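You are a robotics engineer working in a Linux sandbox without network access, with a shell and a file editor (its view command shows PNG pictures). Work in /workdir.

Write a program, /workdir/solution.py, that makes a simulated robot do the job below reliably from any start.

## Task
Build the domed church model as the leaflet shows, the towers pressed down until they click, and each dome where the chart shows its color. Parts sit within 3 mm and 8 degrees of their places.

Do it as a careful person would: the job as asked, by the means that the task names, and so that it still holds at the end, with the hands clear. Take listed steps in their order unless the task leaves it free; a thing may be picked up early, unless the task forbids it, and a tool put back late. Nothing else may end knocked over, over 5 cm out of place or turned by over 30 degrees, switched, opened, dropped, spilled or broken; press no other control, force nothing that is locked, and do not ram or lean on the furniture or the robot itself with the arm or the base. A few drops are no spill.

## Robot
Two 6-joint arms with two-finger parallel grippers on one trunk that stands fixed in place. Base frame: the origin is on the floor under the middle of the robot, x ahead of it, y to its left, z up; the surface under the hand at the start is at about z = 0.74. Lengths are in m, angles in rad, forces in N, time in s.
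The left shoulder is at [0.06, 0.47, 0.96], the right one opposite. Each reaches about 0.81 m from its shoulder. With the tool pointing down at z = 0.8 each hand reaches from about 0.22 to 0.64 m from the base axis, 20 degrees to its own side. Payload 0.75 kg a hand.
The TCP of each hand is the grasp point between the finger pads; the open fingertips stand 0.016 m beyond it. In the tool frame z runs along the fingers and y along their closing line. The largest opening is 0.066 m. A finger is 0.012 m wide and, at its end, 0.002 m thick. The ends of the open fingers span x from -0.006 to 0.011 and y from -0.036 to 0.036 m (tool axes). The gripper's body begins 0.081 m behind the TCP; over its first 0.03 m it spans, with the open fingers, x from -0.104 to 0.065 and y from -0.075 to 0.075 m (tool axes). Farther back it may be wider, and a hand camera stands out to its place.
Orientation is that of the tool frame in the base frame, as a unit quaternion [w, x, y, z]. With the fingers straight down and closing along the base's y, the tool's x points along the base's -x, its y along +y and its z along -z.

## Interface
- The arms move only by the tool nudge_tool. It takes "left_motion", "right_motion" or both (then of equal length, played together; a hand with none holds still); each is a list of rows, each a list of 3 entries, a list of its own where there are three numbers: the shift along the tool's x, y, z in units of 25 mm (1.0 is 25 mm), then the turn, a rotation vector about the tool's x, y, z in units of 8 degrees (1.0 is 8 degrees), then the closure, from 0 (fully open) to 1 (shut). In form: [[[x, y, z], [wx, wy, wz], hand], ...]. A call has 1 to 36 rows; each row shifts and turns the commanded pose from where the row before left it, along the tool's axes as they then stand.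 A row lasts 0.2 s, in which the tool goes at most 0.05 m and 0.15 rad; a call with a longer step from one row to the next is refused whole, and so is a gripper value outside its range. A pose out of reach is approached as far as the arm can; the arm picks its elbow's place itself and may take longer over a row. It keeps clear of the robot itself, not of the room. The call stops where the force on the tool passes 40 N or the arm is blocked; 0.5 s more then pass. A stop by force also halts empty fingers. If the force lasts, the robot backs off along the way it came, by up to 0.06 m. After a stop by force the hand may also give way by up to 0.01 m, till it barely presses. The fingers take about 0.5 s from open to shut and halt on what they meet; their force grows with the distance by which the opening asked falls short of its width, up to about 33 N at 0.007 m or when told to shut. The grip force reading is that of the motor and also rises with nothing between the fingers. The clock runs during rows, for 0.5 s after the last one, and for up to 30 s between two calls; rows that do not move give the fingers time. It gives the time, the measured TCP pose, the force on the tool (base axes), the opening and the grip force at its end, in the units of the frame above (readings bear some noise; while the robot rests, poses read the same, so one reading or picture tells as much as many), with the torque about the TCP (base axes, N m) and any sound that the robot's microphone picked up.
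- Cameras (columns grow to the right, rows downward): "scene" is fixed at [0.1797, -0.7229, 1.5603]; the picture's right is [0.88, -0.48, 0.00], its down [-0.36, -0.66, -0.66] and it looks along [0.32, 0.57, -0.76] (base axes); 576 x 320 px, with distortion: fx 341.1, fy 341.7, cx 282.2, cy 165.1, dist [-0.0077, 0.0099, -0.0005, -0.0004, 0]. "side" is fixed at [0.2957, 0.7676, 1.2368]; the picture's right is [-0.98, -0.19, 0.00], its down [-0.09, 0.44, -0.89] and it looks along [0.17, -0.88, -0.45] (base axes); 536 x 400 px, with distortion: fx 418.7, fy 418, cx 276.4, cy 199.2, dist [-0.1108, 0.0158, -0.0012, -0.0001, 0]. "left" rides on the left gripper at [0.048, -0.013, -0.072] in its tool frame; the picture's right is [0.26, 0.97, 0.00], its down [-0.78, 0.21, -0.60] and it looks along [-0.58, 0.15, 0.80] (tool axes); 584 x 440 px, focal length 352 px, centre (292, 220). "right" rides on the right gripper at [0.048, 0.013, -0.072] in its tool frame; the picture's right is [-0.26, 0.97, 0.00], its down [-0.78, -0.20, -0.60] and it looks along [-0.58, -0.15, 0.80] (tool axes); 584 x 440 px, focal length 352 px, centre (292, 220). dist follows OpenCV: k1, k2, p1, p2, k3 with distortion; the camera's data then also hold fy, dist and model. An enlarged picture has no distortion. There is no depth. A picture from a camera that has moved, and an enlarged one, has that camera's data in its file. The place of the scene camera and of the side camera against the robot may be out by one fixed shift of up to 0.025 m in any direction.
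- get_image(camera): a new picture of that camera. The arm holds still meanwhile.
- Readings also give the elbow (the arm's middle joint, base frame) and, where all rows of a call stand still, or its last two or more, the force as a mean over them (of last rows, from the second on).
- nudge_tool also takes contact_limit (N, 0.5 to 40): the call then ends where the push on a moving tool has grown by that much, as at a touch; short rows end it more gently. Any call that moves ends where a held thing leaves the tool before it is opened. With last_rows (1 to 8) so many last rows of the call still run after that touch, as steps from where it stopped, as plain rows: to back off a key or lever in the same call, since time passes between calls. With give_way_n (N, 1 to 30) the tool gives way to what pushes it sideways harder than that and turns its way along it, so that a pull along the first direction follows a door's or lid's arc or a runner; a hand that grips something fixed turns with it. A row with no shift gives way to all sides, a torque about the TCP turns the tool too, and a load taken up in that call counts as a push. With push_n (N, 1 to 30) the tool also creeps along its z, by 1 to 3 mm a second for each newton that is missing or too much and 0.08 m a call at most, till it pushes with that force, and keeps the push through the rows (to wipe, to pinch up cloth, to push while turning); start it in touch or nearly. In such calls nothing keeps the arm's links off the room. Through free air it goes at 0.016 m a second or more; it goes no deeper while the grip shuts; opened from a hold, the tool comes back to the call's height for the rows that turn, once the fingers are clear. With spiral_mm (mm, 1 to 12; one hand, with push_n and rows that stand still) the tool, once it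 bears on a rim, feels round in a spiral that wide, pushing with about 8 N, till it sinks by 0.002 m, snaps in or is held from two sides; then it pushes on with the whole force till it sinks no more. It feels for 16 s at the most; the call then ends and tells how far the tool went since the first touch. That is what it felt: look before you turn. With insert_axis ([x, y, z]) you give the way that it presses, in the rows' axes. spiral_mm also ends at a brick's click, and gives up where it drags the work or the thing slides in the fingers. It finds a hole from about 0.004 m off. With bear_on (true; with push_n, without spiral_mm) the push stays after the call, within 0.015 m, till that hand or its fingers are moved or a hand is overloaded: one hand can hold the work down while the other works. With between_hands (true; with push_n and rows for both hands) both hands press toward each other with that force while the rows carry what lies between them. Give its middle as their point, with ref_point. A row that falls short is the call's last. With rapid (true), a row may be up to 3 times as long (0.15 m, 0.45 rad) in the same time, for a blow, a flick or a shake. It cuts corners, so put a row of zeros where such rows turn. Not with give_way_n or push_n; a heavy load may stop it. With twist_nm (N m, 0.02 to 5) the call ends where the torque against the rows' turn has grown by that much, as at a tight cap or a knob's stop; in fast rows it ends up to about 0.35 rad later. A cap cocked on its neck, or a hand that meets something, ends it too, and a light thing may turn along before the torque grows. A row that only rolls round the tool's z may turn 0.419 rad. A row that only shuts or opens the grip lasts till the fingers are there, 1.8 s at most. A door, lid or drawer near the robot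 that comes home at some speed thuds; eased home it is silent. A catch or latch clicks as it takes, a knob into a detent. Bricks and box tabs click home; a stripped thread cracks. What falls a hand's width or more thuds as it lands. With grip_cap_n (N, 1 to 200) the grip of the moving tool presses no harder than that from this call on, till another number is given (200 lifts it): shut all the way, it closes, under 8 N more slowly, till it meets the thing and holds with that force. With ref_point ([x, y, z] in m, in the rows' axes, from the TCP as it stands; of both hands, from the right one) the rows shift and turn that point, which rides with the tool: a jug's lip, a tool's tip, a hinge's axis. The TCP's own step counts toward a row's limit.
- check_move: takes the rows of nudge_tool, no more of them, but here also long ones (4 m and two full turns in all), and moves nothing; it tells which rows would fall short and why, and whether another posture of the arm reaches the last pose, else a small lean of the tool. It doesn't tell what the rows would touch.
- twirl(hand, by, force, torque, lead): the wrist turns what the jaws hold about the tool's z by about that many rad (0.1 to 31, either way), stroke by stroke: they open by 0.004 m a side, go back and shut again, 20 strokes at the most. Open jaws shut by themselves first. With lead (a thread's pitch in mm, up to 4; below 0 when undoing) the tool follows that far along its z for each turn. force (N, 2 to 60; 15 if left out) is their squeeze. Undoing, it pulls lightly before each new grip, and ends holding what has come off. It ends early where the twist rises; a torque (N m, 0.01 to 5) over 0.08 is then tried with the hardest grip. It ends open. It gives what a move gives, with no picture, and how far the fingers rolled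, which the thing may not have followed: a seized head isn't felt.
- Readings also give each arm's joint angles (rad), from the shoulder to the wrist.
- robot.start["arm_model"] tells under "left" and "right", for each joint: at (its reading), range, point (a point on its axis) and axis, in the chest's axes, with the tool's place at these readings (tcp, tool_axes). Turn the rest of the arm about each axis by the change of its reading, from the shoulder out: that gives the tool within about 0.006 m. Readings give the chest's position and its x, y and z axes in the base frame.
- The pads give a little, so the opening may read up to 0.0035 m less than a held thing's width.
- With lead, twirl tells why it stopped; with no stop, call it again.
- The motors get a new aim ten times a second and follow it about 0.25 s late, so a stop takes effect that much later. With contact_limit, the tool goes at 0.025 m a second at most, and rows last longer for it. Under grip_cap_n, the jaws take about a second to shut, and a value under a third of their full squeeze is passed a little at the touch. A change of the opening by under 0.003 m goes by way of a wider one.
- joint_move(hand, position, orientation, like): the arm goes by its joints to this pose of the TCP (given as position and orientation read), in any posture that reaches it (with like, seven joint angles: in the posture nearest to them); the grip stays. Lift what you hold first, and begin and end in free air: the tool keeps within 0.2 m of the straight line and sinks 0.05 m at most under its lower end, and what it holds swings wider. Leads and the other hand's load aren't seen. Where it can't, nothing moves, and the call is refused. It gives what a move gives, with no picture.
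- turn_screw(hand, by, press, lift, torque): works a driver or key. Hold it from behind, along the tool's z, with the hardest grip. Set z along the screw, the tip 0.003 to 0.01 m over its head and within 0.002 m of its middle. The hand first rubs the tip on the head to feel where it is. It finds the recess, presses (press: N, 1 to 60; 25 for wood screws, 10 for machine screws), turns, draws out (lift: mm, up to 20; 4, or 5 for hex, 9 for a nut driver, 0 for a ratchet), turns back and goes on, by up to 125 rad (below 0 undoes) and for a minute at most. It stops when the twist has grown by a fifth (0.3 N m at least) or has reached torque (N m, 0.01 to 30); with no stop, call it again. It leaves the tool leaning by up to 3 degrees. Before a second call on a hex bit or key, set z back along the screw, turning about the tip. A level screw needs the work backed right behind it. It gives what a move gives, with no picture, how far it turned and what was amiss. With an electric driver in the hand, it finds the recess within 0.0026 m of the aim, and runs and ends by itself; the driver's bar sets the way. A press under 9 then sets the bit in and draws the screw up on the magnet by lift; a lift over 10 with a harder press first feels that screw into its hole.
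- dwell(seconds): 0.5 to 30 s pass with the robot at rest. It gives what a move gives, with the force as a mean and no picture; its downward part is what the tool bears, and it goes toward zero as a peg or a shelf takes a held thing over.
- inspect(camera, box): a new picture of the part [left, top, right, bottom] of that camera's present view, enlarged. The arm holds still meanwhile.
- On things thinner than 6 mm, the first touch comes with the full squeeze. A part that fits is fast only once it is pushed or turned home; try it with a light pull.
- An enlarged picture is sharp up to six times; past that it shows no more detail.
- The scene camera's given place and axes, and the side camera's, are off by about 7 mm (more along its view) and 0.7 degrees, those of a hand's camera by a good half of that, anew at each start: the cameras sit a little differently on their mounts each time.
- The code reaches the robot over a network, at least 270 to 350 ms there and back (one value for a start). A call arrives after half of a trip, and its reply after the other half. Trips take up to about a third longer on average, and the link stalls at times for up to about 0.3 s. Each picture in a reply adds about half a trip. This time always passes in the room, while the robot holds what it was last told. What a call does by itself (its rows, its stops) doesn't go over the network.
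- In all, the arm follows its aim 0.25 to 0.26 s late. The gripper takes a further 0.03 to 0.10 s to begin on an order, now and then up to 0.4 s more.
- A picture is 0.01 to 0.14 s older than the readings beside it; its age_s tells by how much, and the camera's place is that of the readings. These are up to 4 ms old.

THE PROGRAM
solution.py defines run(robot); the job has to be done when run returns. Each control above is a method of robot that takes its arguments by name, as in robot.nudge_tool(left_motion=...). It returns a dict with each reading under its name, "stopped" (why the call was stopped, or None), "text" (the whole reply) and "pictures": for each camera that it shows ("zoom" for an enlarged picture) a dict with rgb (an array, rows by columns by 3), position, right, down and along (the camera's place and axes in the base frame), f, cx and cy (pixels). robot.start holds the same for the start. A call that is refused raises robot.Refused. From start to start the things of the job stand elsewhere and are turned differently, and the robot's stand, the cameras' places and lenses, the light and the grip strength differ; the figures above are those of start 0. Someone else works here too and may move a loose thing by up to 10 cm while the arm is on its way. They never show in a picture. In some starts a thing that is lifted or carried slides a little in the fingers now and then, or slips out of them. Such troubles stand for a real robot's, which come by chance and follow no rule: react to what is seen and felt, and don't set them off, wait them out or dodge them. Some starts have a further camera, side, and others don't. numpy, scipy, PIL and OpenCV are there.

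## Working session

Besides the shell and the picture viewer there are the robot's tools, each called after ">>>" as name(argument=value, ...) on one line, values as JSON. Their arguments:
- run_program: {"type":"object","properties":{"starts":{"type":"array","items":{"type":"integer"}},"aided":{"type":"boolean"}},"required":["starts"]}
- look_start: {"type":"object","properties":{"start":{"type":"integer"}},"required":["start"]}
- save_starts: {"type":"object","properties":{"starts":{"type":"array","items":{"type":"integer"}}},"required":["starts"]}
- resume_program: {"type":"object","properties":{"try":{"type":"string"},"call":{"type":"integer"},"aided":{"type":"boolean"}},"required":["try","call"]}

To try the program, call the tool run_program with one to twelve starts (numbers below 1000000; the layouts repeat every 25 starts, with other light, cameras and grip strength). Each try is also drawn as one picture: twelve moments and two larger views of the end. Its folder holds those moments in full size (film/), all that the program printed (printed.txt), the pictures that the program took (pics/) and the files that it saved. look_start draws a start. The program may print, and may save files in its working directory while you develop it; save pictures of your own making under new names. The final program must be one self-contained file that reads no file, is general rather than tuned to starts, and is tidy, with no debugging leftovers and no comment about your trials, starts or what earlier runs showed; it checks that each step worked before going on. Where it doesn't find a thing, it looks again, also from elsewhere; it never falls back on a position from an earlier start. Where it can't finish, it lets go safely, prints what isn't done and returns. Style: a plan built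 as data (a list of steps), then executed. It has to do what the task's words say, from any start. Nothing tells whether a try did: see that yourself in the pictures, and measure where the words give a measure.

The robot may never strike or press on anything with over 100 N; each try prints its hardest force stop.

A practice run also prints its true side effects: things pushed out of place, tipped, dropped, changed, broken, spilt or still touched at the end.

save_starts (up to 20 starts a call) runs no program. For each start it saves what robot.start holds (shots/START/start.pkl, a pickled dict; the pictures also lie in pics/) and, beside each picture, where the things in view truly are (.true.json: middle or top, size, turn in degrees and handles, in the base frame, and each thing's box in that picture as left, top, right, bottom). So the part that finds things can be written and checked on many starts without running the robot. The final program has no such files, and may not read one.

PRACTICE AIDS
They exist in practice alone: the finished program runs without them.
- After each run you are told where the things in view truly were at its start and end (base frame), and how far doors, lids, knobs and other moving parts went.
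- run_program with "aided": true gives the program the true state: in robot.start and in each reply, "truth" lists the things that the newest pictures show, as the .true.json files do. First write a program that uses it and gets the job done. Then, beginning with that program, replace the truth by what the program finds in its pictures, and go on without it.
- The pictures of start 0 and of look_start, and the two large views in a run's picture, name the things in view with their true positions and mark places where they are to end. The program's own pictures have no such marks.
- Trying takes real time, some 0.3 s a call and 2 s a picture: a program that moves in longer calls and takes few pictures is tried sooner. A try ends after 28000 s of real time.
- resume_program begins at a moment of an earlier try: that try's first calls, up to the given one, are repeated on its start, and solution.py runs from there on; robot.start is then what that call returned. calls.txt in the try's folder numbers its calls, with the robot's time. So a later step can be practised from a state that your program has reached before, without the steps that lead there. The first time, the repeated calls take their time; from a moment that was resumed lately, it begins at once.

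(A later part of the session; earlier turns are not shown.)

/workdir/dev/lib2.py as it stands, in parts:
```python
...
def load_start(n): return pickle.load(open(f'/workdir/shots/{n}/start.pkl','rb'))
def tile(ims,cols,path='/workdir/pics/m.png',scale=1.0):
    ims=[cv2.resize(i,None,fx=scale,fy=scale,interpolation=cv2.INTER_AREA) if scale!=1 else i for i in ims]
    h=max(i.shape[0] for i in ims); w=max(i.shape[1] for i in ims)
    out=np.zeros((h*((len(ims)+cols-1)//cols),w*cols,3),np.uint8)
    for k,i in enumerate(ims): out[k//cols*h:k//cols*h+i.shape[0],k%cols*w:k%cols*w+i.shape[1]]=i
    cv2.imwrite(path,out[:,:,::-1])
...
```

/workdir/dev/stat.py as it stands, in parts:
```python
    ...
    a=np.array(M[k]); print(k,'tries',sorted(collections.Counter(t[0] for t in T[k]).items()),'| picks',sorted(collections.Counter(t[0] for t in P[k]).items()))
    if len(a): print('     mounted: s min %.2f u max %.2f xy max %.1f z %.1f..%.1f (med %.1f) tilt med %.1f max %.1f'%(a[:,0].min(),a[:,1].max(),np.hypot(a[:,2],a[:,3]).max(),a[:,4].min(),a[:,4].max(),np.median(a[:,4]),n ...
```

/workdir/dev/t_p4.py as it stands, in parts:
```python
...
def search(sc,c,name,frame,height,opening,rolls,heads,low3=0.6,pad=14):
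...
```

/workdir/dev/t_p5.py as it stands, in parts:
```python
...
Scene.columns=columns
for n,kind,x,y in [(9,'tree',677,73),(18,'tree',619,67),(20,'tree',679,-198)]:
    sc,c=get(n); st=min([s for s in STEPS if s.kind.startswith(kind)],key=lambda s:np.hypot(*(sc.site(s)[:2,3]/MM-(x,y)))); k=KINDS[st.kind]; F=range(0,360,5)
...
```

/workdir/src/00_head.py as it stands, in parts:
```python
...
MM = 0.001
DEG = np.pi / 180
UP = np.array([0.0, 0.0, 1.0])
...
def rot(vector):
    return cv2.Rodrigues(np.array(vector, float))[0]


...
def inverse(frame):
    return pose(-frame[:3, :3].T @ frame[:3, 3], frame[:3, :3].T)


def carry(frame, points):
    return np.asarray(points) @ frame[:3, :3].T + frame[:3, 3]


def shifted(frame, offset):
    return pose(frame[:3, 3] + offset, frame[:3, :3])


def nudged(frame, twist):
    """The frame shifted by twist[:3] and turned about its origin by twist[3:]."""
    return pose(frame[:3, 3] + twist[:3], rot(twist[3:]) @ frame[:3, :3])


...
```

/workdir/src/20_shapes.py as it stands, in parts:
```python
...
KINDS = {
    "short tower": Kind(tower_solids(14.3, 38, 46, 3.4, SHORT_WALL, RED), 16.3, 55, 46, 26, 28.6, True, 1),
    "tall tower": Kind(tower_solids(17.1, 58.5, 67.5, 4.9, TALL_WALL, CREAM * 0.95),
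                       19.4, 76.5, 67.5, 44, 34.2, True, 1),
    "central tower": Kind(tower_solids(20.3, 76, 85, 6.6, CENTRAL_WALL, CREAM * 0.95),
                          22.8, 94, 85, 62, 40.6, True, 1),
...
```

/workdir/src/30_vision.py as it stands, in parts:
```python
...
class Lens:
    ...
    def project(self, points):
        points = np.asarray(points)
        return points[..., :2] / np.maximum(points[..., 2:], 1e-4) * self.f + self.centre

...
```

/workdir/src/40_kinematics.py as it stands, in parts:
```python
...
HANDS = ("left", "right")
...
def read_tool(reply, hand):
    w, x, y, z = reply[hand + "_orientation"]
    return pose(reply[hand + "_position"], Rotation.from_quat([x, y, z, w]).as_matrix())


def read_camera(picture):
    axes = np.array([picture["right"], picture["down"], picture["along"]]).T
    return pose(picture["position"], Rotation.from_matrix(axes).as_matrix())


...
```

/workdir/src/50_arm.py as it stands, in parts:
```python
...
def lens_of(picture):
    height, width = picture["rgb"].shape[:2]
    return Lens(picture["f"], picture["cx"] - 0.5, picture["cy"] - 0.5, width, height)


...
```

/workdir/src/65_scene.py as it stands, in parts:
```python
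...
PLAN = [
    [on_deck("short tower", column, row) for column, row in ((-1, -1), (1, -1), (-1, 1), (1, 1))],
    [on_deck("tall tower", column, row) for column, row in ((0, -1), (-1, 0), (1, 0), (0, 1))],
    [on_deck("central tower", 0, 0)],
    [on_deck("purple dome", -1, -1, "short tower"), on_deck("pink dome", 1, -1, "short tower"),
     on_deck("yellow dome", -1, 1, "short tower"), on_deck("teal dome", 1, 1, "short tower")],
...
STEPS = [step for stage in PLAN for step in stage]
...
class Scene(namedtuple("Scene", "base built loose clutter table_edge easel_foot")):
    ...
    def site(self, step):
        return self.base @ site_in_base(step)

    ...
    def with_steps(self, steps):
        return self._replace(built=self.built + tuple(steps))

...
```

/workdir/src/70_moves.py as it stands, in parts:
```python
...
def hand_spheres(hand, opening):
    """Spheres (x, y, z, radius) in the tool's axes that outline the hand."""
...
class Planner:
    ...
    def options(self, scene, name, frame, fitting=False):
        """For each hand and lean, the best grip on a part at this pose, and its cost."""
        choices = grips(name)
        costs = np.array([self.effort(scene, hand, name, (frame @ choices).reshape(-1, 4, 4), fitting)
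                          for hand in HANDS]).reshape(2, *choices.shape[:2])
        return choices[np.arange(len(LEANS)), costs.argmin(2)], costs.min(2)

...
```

View /workdir/pics/m.png

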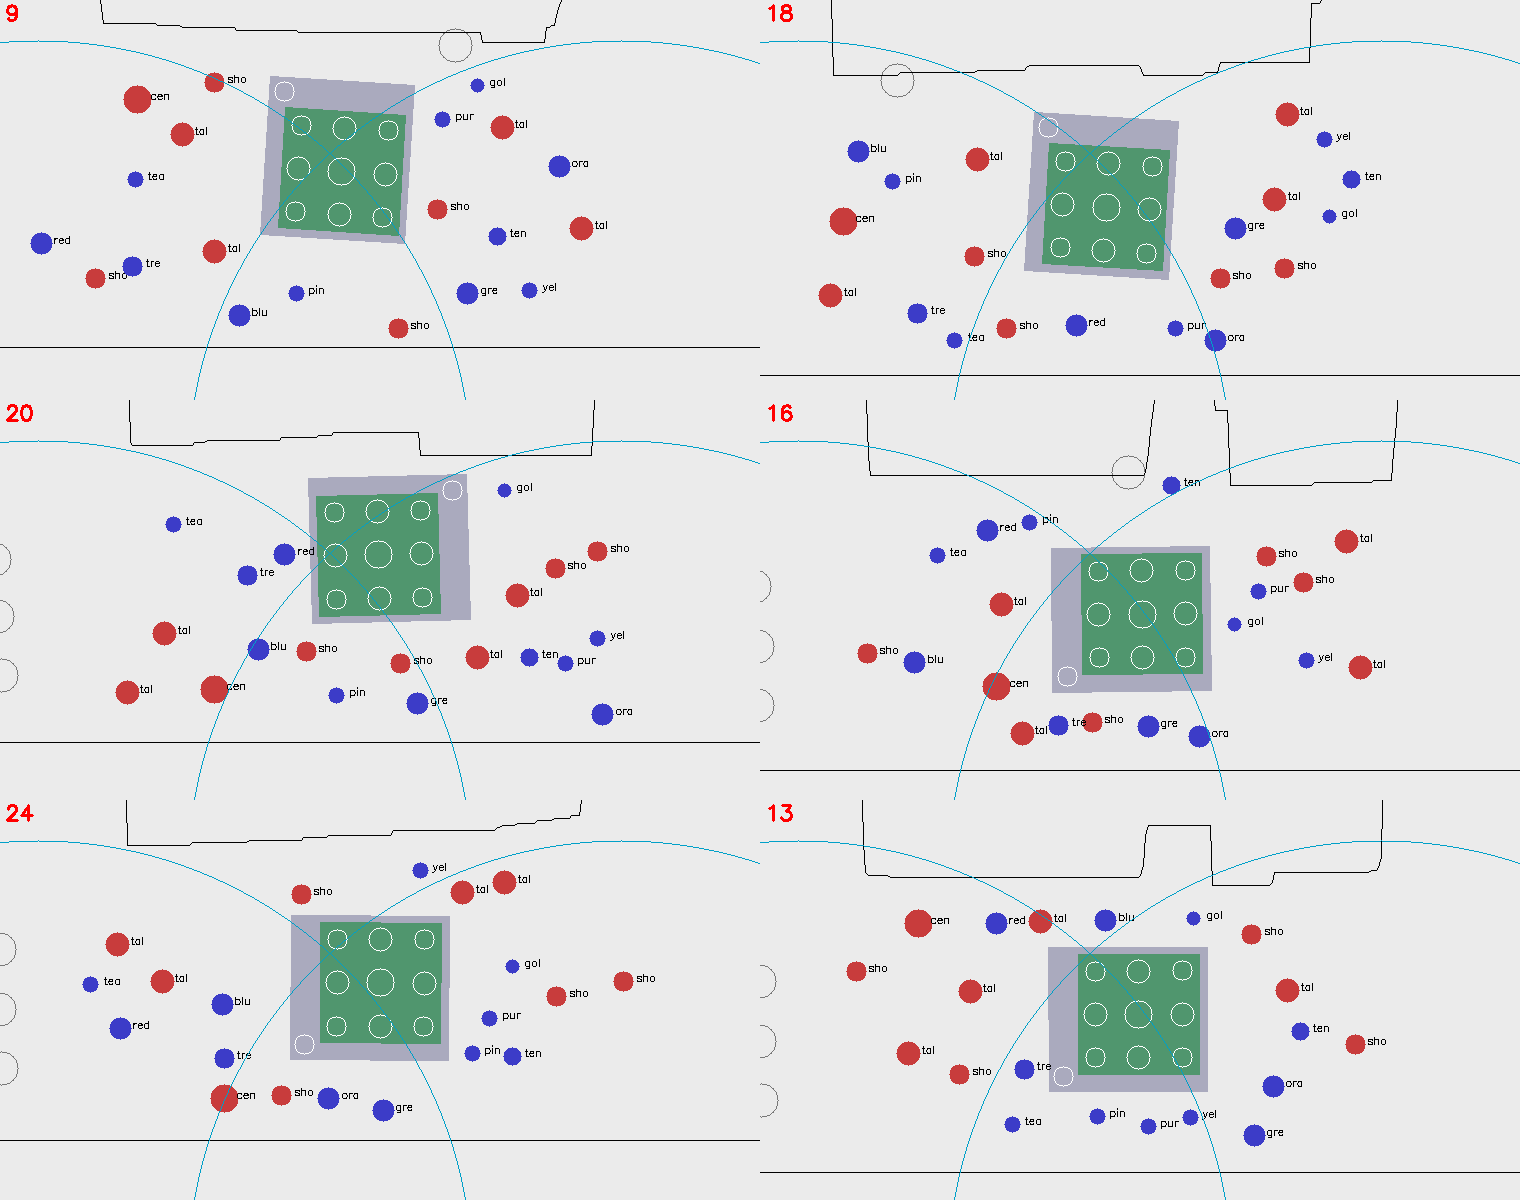

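```bash
cd /workdir; cat > dev/t_p6.py <<'EOF'
__name__='x'; exec(open('/workdir/dev/t_p5.py').read().split('for n,kind,x,y in')[0])
def puts(P,sc):
    now=sc._replace(loose=()); out=[]
    for stage in PLAN:
        for s in stage: out.append(P.options(now,s.kind,now.site(s),True)[1].min())
        now=now.with_steps(stage)
    return np.array(out)
for n in range(25):
    sc,c=get(n); P=Planner(c); t=time.time(); a=puts(P,sc); t=time.time()-t
    print(n,'max put %.1f'%a.max(),STEPS[a.argmax()].kind,'sum %.1f'%a.sum(),'%.1fs'%t)
    if a.max()>3:
        for d in range(0,360,30):
            b=shifted(sc.base,rot(UP*d*DEG)[:,0]*0.04); s2=sc._replace(base=b)
            room=min((np.abs(carry(inverse(b),p.frame[:3,3])[:2])/MM-(127.5,116.5)).max()-KINDS[p.kind].radius for p in sc.loose)
            if 90<=d<=270:
                q=puts(P,s2); print('     dir',d,'room %.0f'%room,'max %.1f'%q.max(),STEPS[q.argmax()].kind,'tree %.1f'%q[-2],'sum %.1f'%q.sum())
EOF
python dev/t_p6.py
```

```text
0 max put 0.9 yellow dome sum 6.6 0.7s
1 max put 1.3 yellow dome sum 9.4 0.4s
2 max put 2.6 short tower sum 21.9 0.3s
3 max put 0.8 tent spire sum 5.0 0.5s
4 max put 2.3 tent spire sum 19.6 0.3s
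5 max put 2.7 tall tower sum 22.8 0.3s
6 max put 0.8 tent spire sum 4.3 0.6s
7 max put 3.4 tall tower sum 28.0 0.3s
     dir 90 room -9 max 2.6 short tower tree 0.4 sum 24.6
     dir 120 room -4 max 2.2 tent spire tree 0.4 sum 20.5
     dir 150 room 11 max 2.2 tent spire tree 0.4 sum 18.7
     dir 180 room 20 max 2.4 tent spire tree 0.4 sum 19.1
     dir 210 room 26 max 2.2 tent spire tree 0.4 sum 18.7
     dir 240 room 31 max 2.2 tent spire tree 0.4 sum 20.6
     dir 270 room 25 max 2.6 short tower tree 0.4 sum 24.6
8 max put 1.9 tent spire sum 14.4 0.4s
9 max put inf tree sum inf 0.2s
     dir 90 room 12 max inf tree tree inf sum inf
     dir 120 room 19 max inf tree tree inf sum inf
     dir 150 room 34 max inf tree tree inf sum inf
     dir 180 room 31 max inf tree tree inf sum inf
     dir 210 room 12 max inf tree tree inf sum inf
     dir 240 room -2 max inf tree tree inf sum inf
     dir 270 room -6 max inf tree tree inf sum inf
10 max put 1.5 yellow dome sum 11.0 0.4s
11 max put 1.6 yellow dome sum 10.7 0.5s
12 max put 0.9 yellow dome sum 6.7 0.5s
13 max put 1.6 yellow dome sum 10.8 0.5s
14 max put 0.8 tent spire sum 2.7 0.7s
15 max put 2.6 teal dome sum 18.3 0.3s
16 max put 1.4 yellow dome sum 10.2 0.5s
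17 max put 1.8 tent spire sum 17.3 0.3s
18 max put inf tree sum inf 0.3s
     dir 90 room 26 max inf tree tree inf sum inf
     dir 120 room 32 max inf tree tree inf sum inf
     dir 150 room 27 max inf tree tree inf sum inf
     dir 180 room 23 max inf tree tree inf sum inf
     dir 210 room 30 max inf tree tree inf sum inf
     dir 240 room 31 max inf tree tree inf sum inf
     dir 270 room 26 max inf tree tree inf sum inf
19 max put 1.6 tent spire sum 14.2 0.4s
20 max put inf short tower sum inf 0.2s
     dir 90 room -17 max 4.2 tree tree 4.2 sum 34.8
     dir 120 room -12 max 3.1 tree tree 3.1 sum 27.7
     dir 150 room -5 max 2.7 short tower tree 2.2 sum 23.1
     dir 180 room -7 max 2.8 pink dome tree 1.9 sum 20.8
     dir 210 room 7 max 2.4 pink dome tree 1.9 sum 18.4
     dir 240 room 14 max 2.5 pink dome tree 2.2 sum 19.2
     dir 270 room 8 max 3.1 tree tree 3.1 sum 23.4
21 max put 2.4 yellow dome sum 15.8 0.4s
22 max put 1.8 tent spire sum 13.6 0.4s
23 max put 1.6 tent spire sum 11.3 0.5s
24 max put 2.6 yellow dome sum 17.3 0.3s
```

```bash
cd /workdir; cat > dev/t_hand.py <<'EOF'
exec(open('/workdir/dev/lib2.py').read())
ims=[]
for n,cam in ((0,'side'),(0,'scene'),(3,'scene'),(7,'scene')):
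    st=load_start(n)
    if cam not in st['pictures']: continue
    P=st['pictures'][cam]; C=read_camera(P); L=lens_of(P)
    for h in HANDS:
        T=read_tool(st,h); S=hand_spheres(h,0.066); px=L.project(carry(inverse(C)@T,S[:,:3])); c=px.mean(0); k=3.0 if cam=='scene' else 1.6
        M=np.array([[k,0,250-k*c[0]],[0,k,250-k*c[1]]]); im=cv2.warpAffine(P['rgb'],M,(500,500),flags=cv2.INTER_CUBIC); im=np.uint8(255*(im/255.)**0.5); a=im.copy()
        for p in px: cv2.circle(im,tuple(np.int32(M@np.r_[p,1])),1,(255,0,0),-1)
        if n==0: ims+=[a,im]
tile(ims,4,scale=0.9)
EOF
python dev/t_hand.py
```

```text
(no output)
```

View /workdir/pics/m.png

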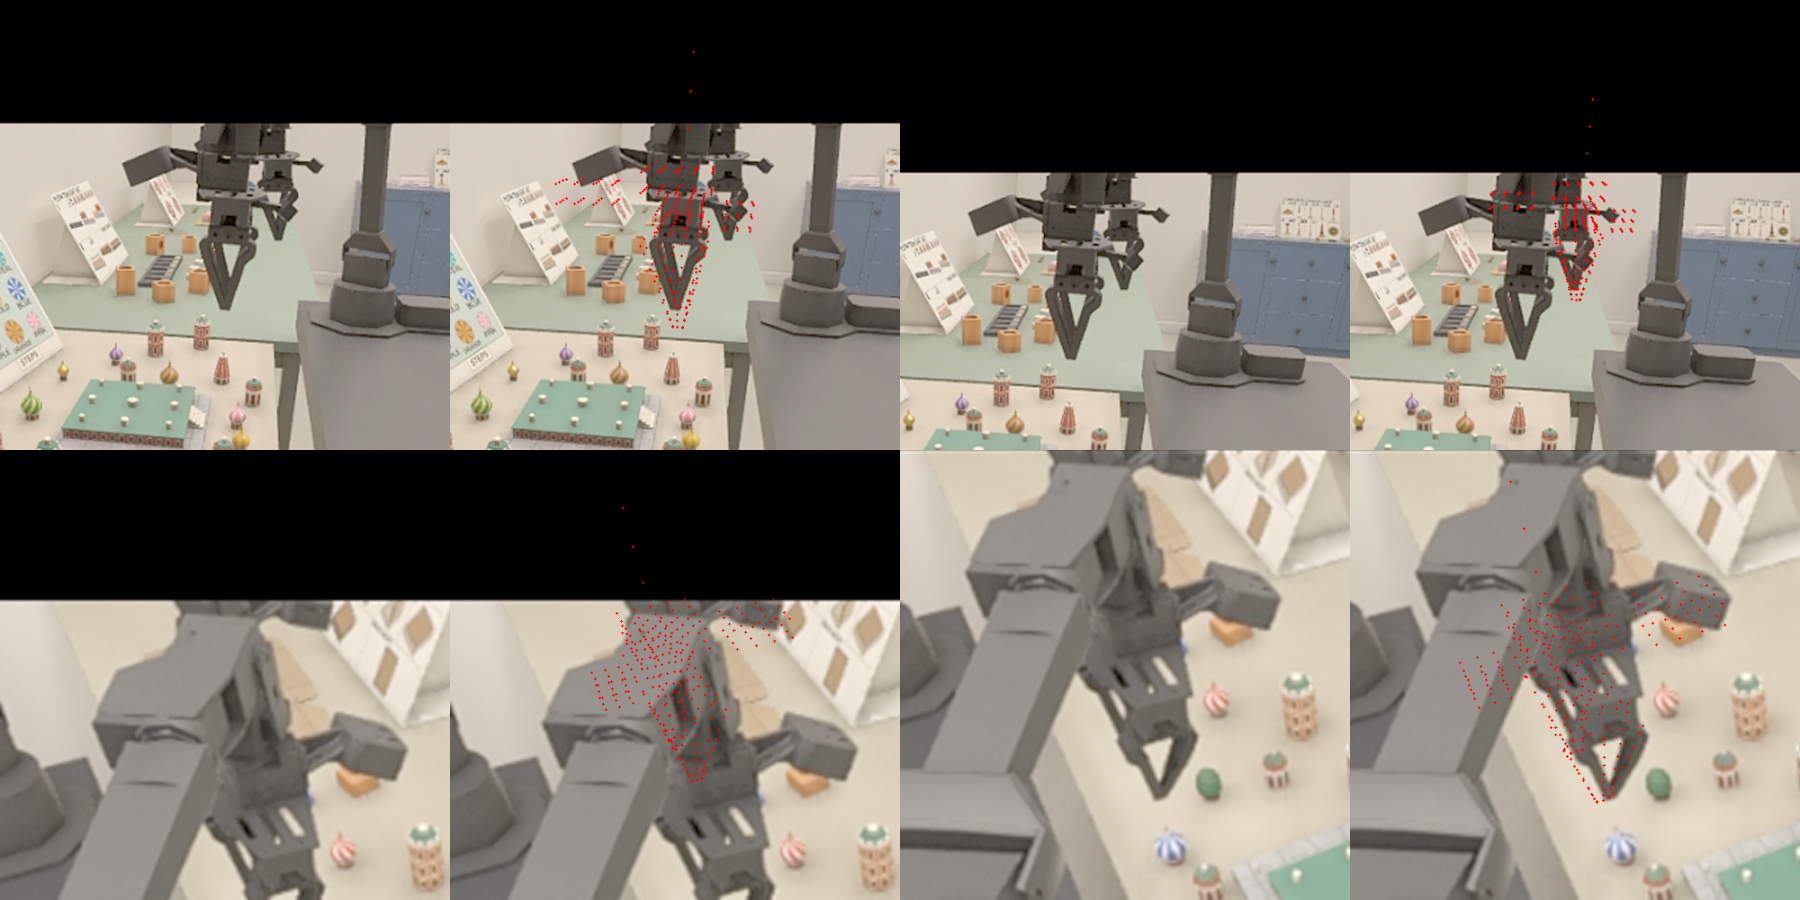

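```bash
cd /workdir; cat > dev/t_p7.py <<'EOF'
__name__='x'; exec(open('/workdir/dev/t_p5.py').read().split('for n,kind,x,y in')[0])
st=STEPS[-2]; F=range(0,360,10)
for n in (9,18):
    sc,c=get(n)
    for label,d,ang,turn in (('as is',0,0,0),('left',.042,90,0),('diag',.042,140,0),('near',.042,180,0),('turn15',0,0,15),('turn25',0,0,25),('turn-25',0,0,-25),('diag+turn20',.04,130,20)):
        b=nudged(sc.base,np.r_[rot(UP*ang*DEG)[:,0]*d,0,0,turn*DEG]); s=sc._replace(loose=(),base=b).with_steps(STEPS[:18]); p=('tree',s.site(st))
        print(n,label,'\n   std',search(s,c,*p,23,.046,[0],F,pad=10),'| high',search(s,c,*p,26,.046,[0],F,pad=13),'| high narrow',search(s,c,*p,26,.040,[0],F,pad=13),'| +roll12',search(s,c,*p,26,.042,[-12,12],F,pad=13))
EOF
python dev/t_p7.py
```

```text
9 as is 
   std l gap -3 lean 71 roll 0 askew -12 | high l gap 2 lean 62 roll 0 askew -25 | high narrow l gap 2 lean 65 roll 0 askew -25 | +roll12 l gap 5 lean 56 roll -12 askew -14
9 left 
   std l gap 1 lean 56 roll 0 askew -28 | high l gap 3 lean 53 roll 0 askew -40 | high narrow l gap 3 lean 53 roll 0 askew -40 | +roll12 l gap 7 lean 53 roll -12 askew -30
9 diag 
   std l gap 1 lean 56 roll 0 askew -25 | high l gap 3 lean -40 roll 0 askew 144 | high narrow l gap 4 lean -34 roll 0 askew 145 | +roll12 l gap 8 lean 50 roll -12 askew -27
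9 near 
   std l gap 1 lean 56 roll 0 askew -22 | high l gap 3 lean -40 roll 0 askew 147 | high narrow l gap 4 lean -37 roll 0 askew 147 | +roll12 l gap 8 lean 50 roll -12 askew -24
9 turn15 
   std l gap 1 lean -49 roll 0 askew 137 | high l gap 3 lean -40 roll 0 askew 162 | high narrow l gap 4 lean 38 roll 0 askew -30 | +roll12 l gap 8 lean 50 roll -12 askew -9
9 turn25 
   std l gap 1 lean -49 roll 0 askew 149 | high l gap 4 lean 65 roll 0 askew -58 | high narrow l gap 4 lean 38 roll 0 askew -18 | +roll12 l gap 7 lean 47 roll -12 askew 4
9 turn-25 
   std -1 | high -1 | high narrow -1 | +roll12 -1
9 diag+turn20 
   std l gap 1 lean -49 roll 0 askew 141 | high l gap 4 lean -28 roll 0 askew 122 | high narrow l gap 4 lean 38 roll 0 askew -25 | +roll12 l gap 8 lean 50 roll -12 askew -4
18 as is 
   std l gap 1 lean 56 roll 0 askew -20 | high l gap 3 lean -40 roll 0 askew 149 | high narrow l gap 4 lean 38 roll 0 askew -42 | +roll12 l gap 8 lean 50 roll -12 askew -22
18 left 
   std l gap 1 lean -49 roll 0 askew 120 | high l gap 3 lean -40 roll 0 askew 145 | high narrow l gap 4 lean 38 roll 0 askew -46 | +roll12 l gap 8 lean 50 roll -12 askew -26
18 diag 
   std l gap 1 lean -49 roll 0 askew 123 | high l gap 3 lean -40 roll 0 askew 148 | high narrow l gap 4 lean 38 roll 0 askew -43 | +roll12 l gap 8 lean 50 roll -12 askew -23
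18 near 
   std l gap 1 lean -49 roll 0 askew 126 | high l gap 3 lean -40 roll 0 askew 151 | high narrow l gap 4 lean 38 roll 0 askew -40 | +roll12 l gap 8 lean 50 roll -12 askew -20
18 turn15 
   std l gap 1 lean -49 roll 0 askew 141 | high l gap 4 lean 65 roll 0 askew -66 | high narrow l gap 4 lean 38 roll 0 askew -25 | +roll12 l gap 8 lean 50 roll -12 askew -4
18 turn25 
   std l gap 7 lean -22 roll 0 askew 113 | high l gap 8 lean 62 roll 0 askew -77 | high narrow l gap 8 lean 62 roll 0 askew -77 | +roll12 l gap 12 lean 14 roll 12 askew -95
18 turn-25 
   std -1 | high l gap -10 lean 56 roll 0 askew 3 | high narrow l gap -10 lean 56 roll 0 askew 3 | +roll12 l gap -10 lean -52 roll 12 askew -180
18 diag+turn20 
   std l gap 12 lean -13 roll 0 askew 99 | high l gap 12 lean -13 roll 0 askew 99 | high narrow l gap 11 lean -13 roll 0 askew 99 | +roll12 l gap 12 lean -4 roll -12 askew 39
```

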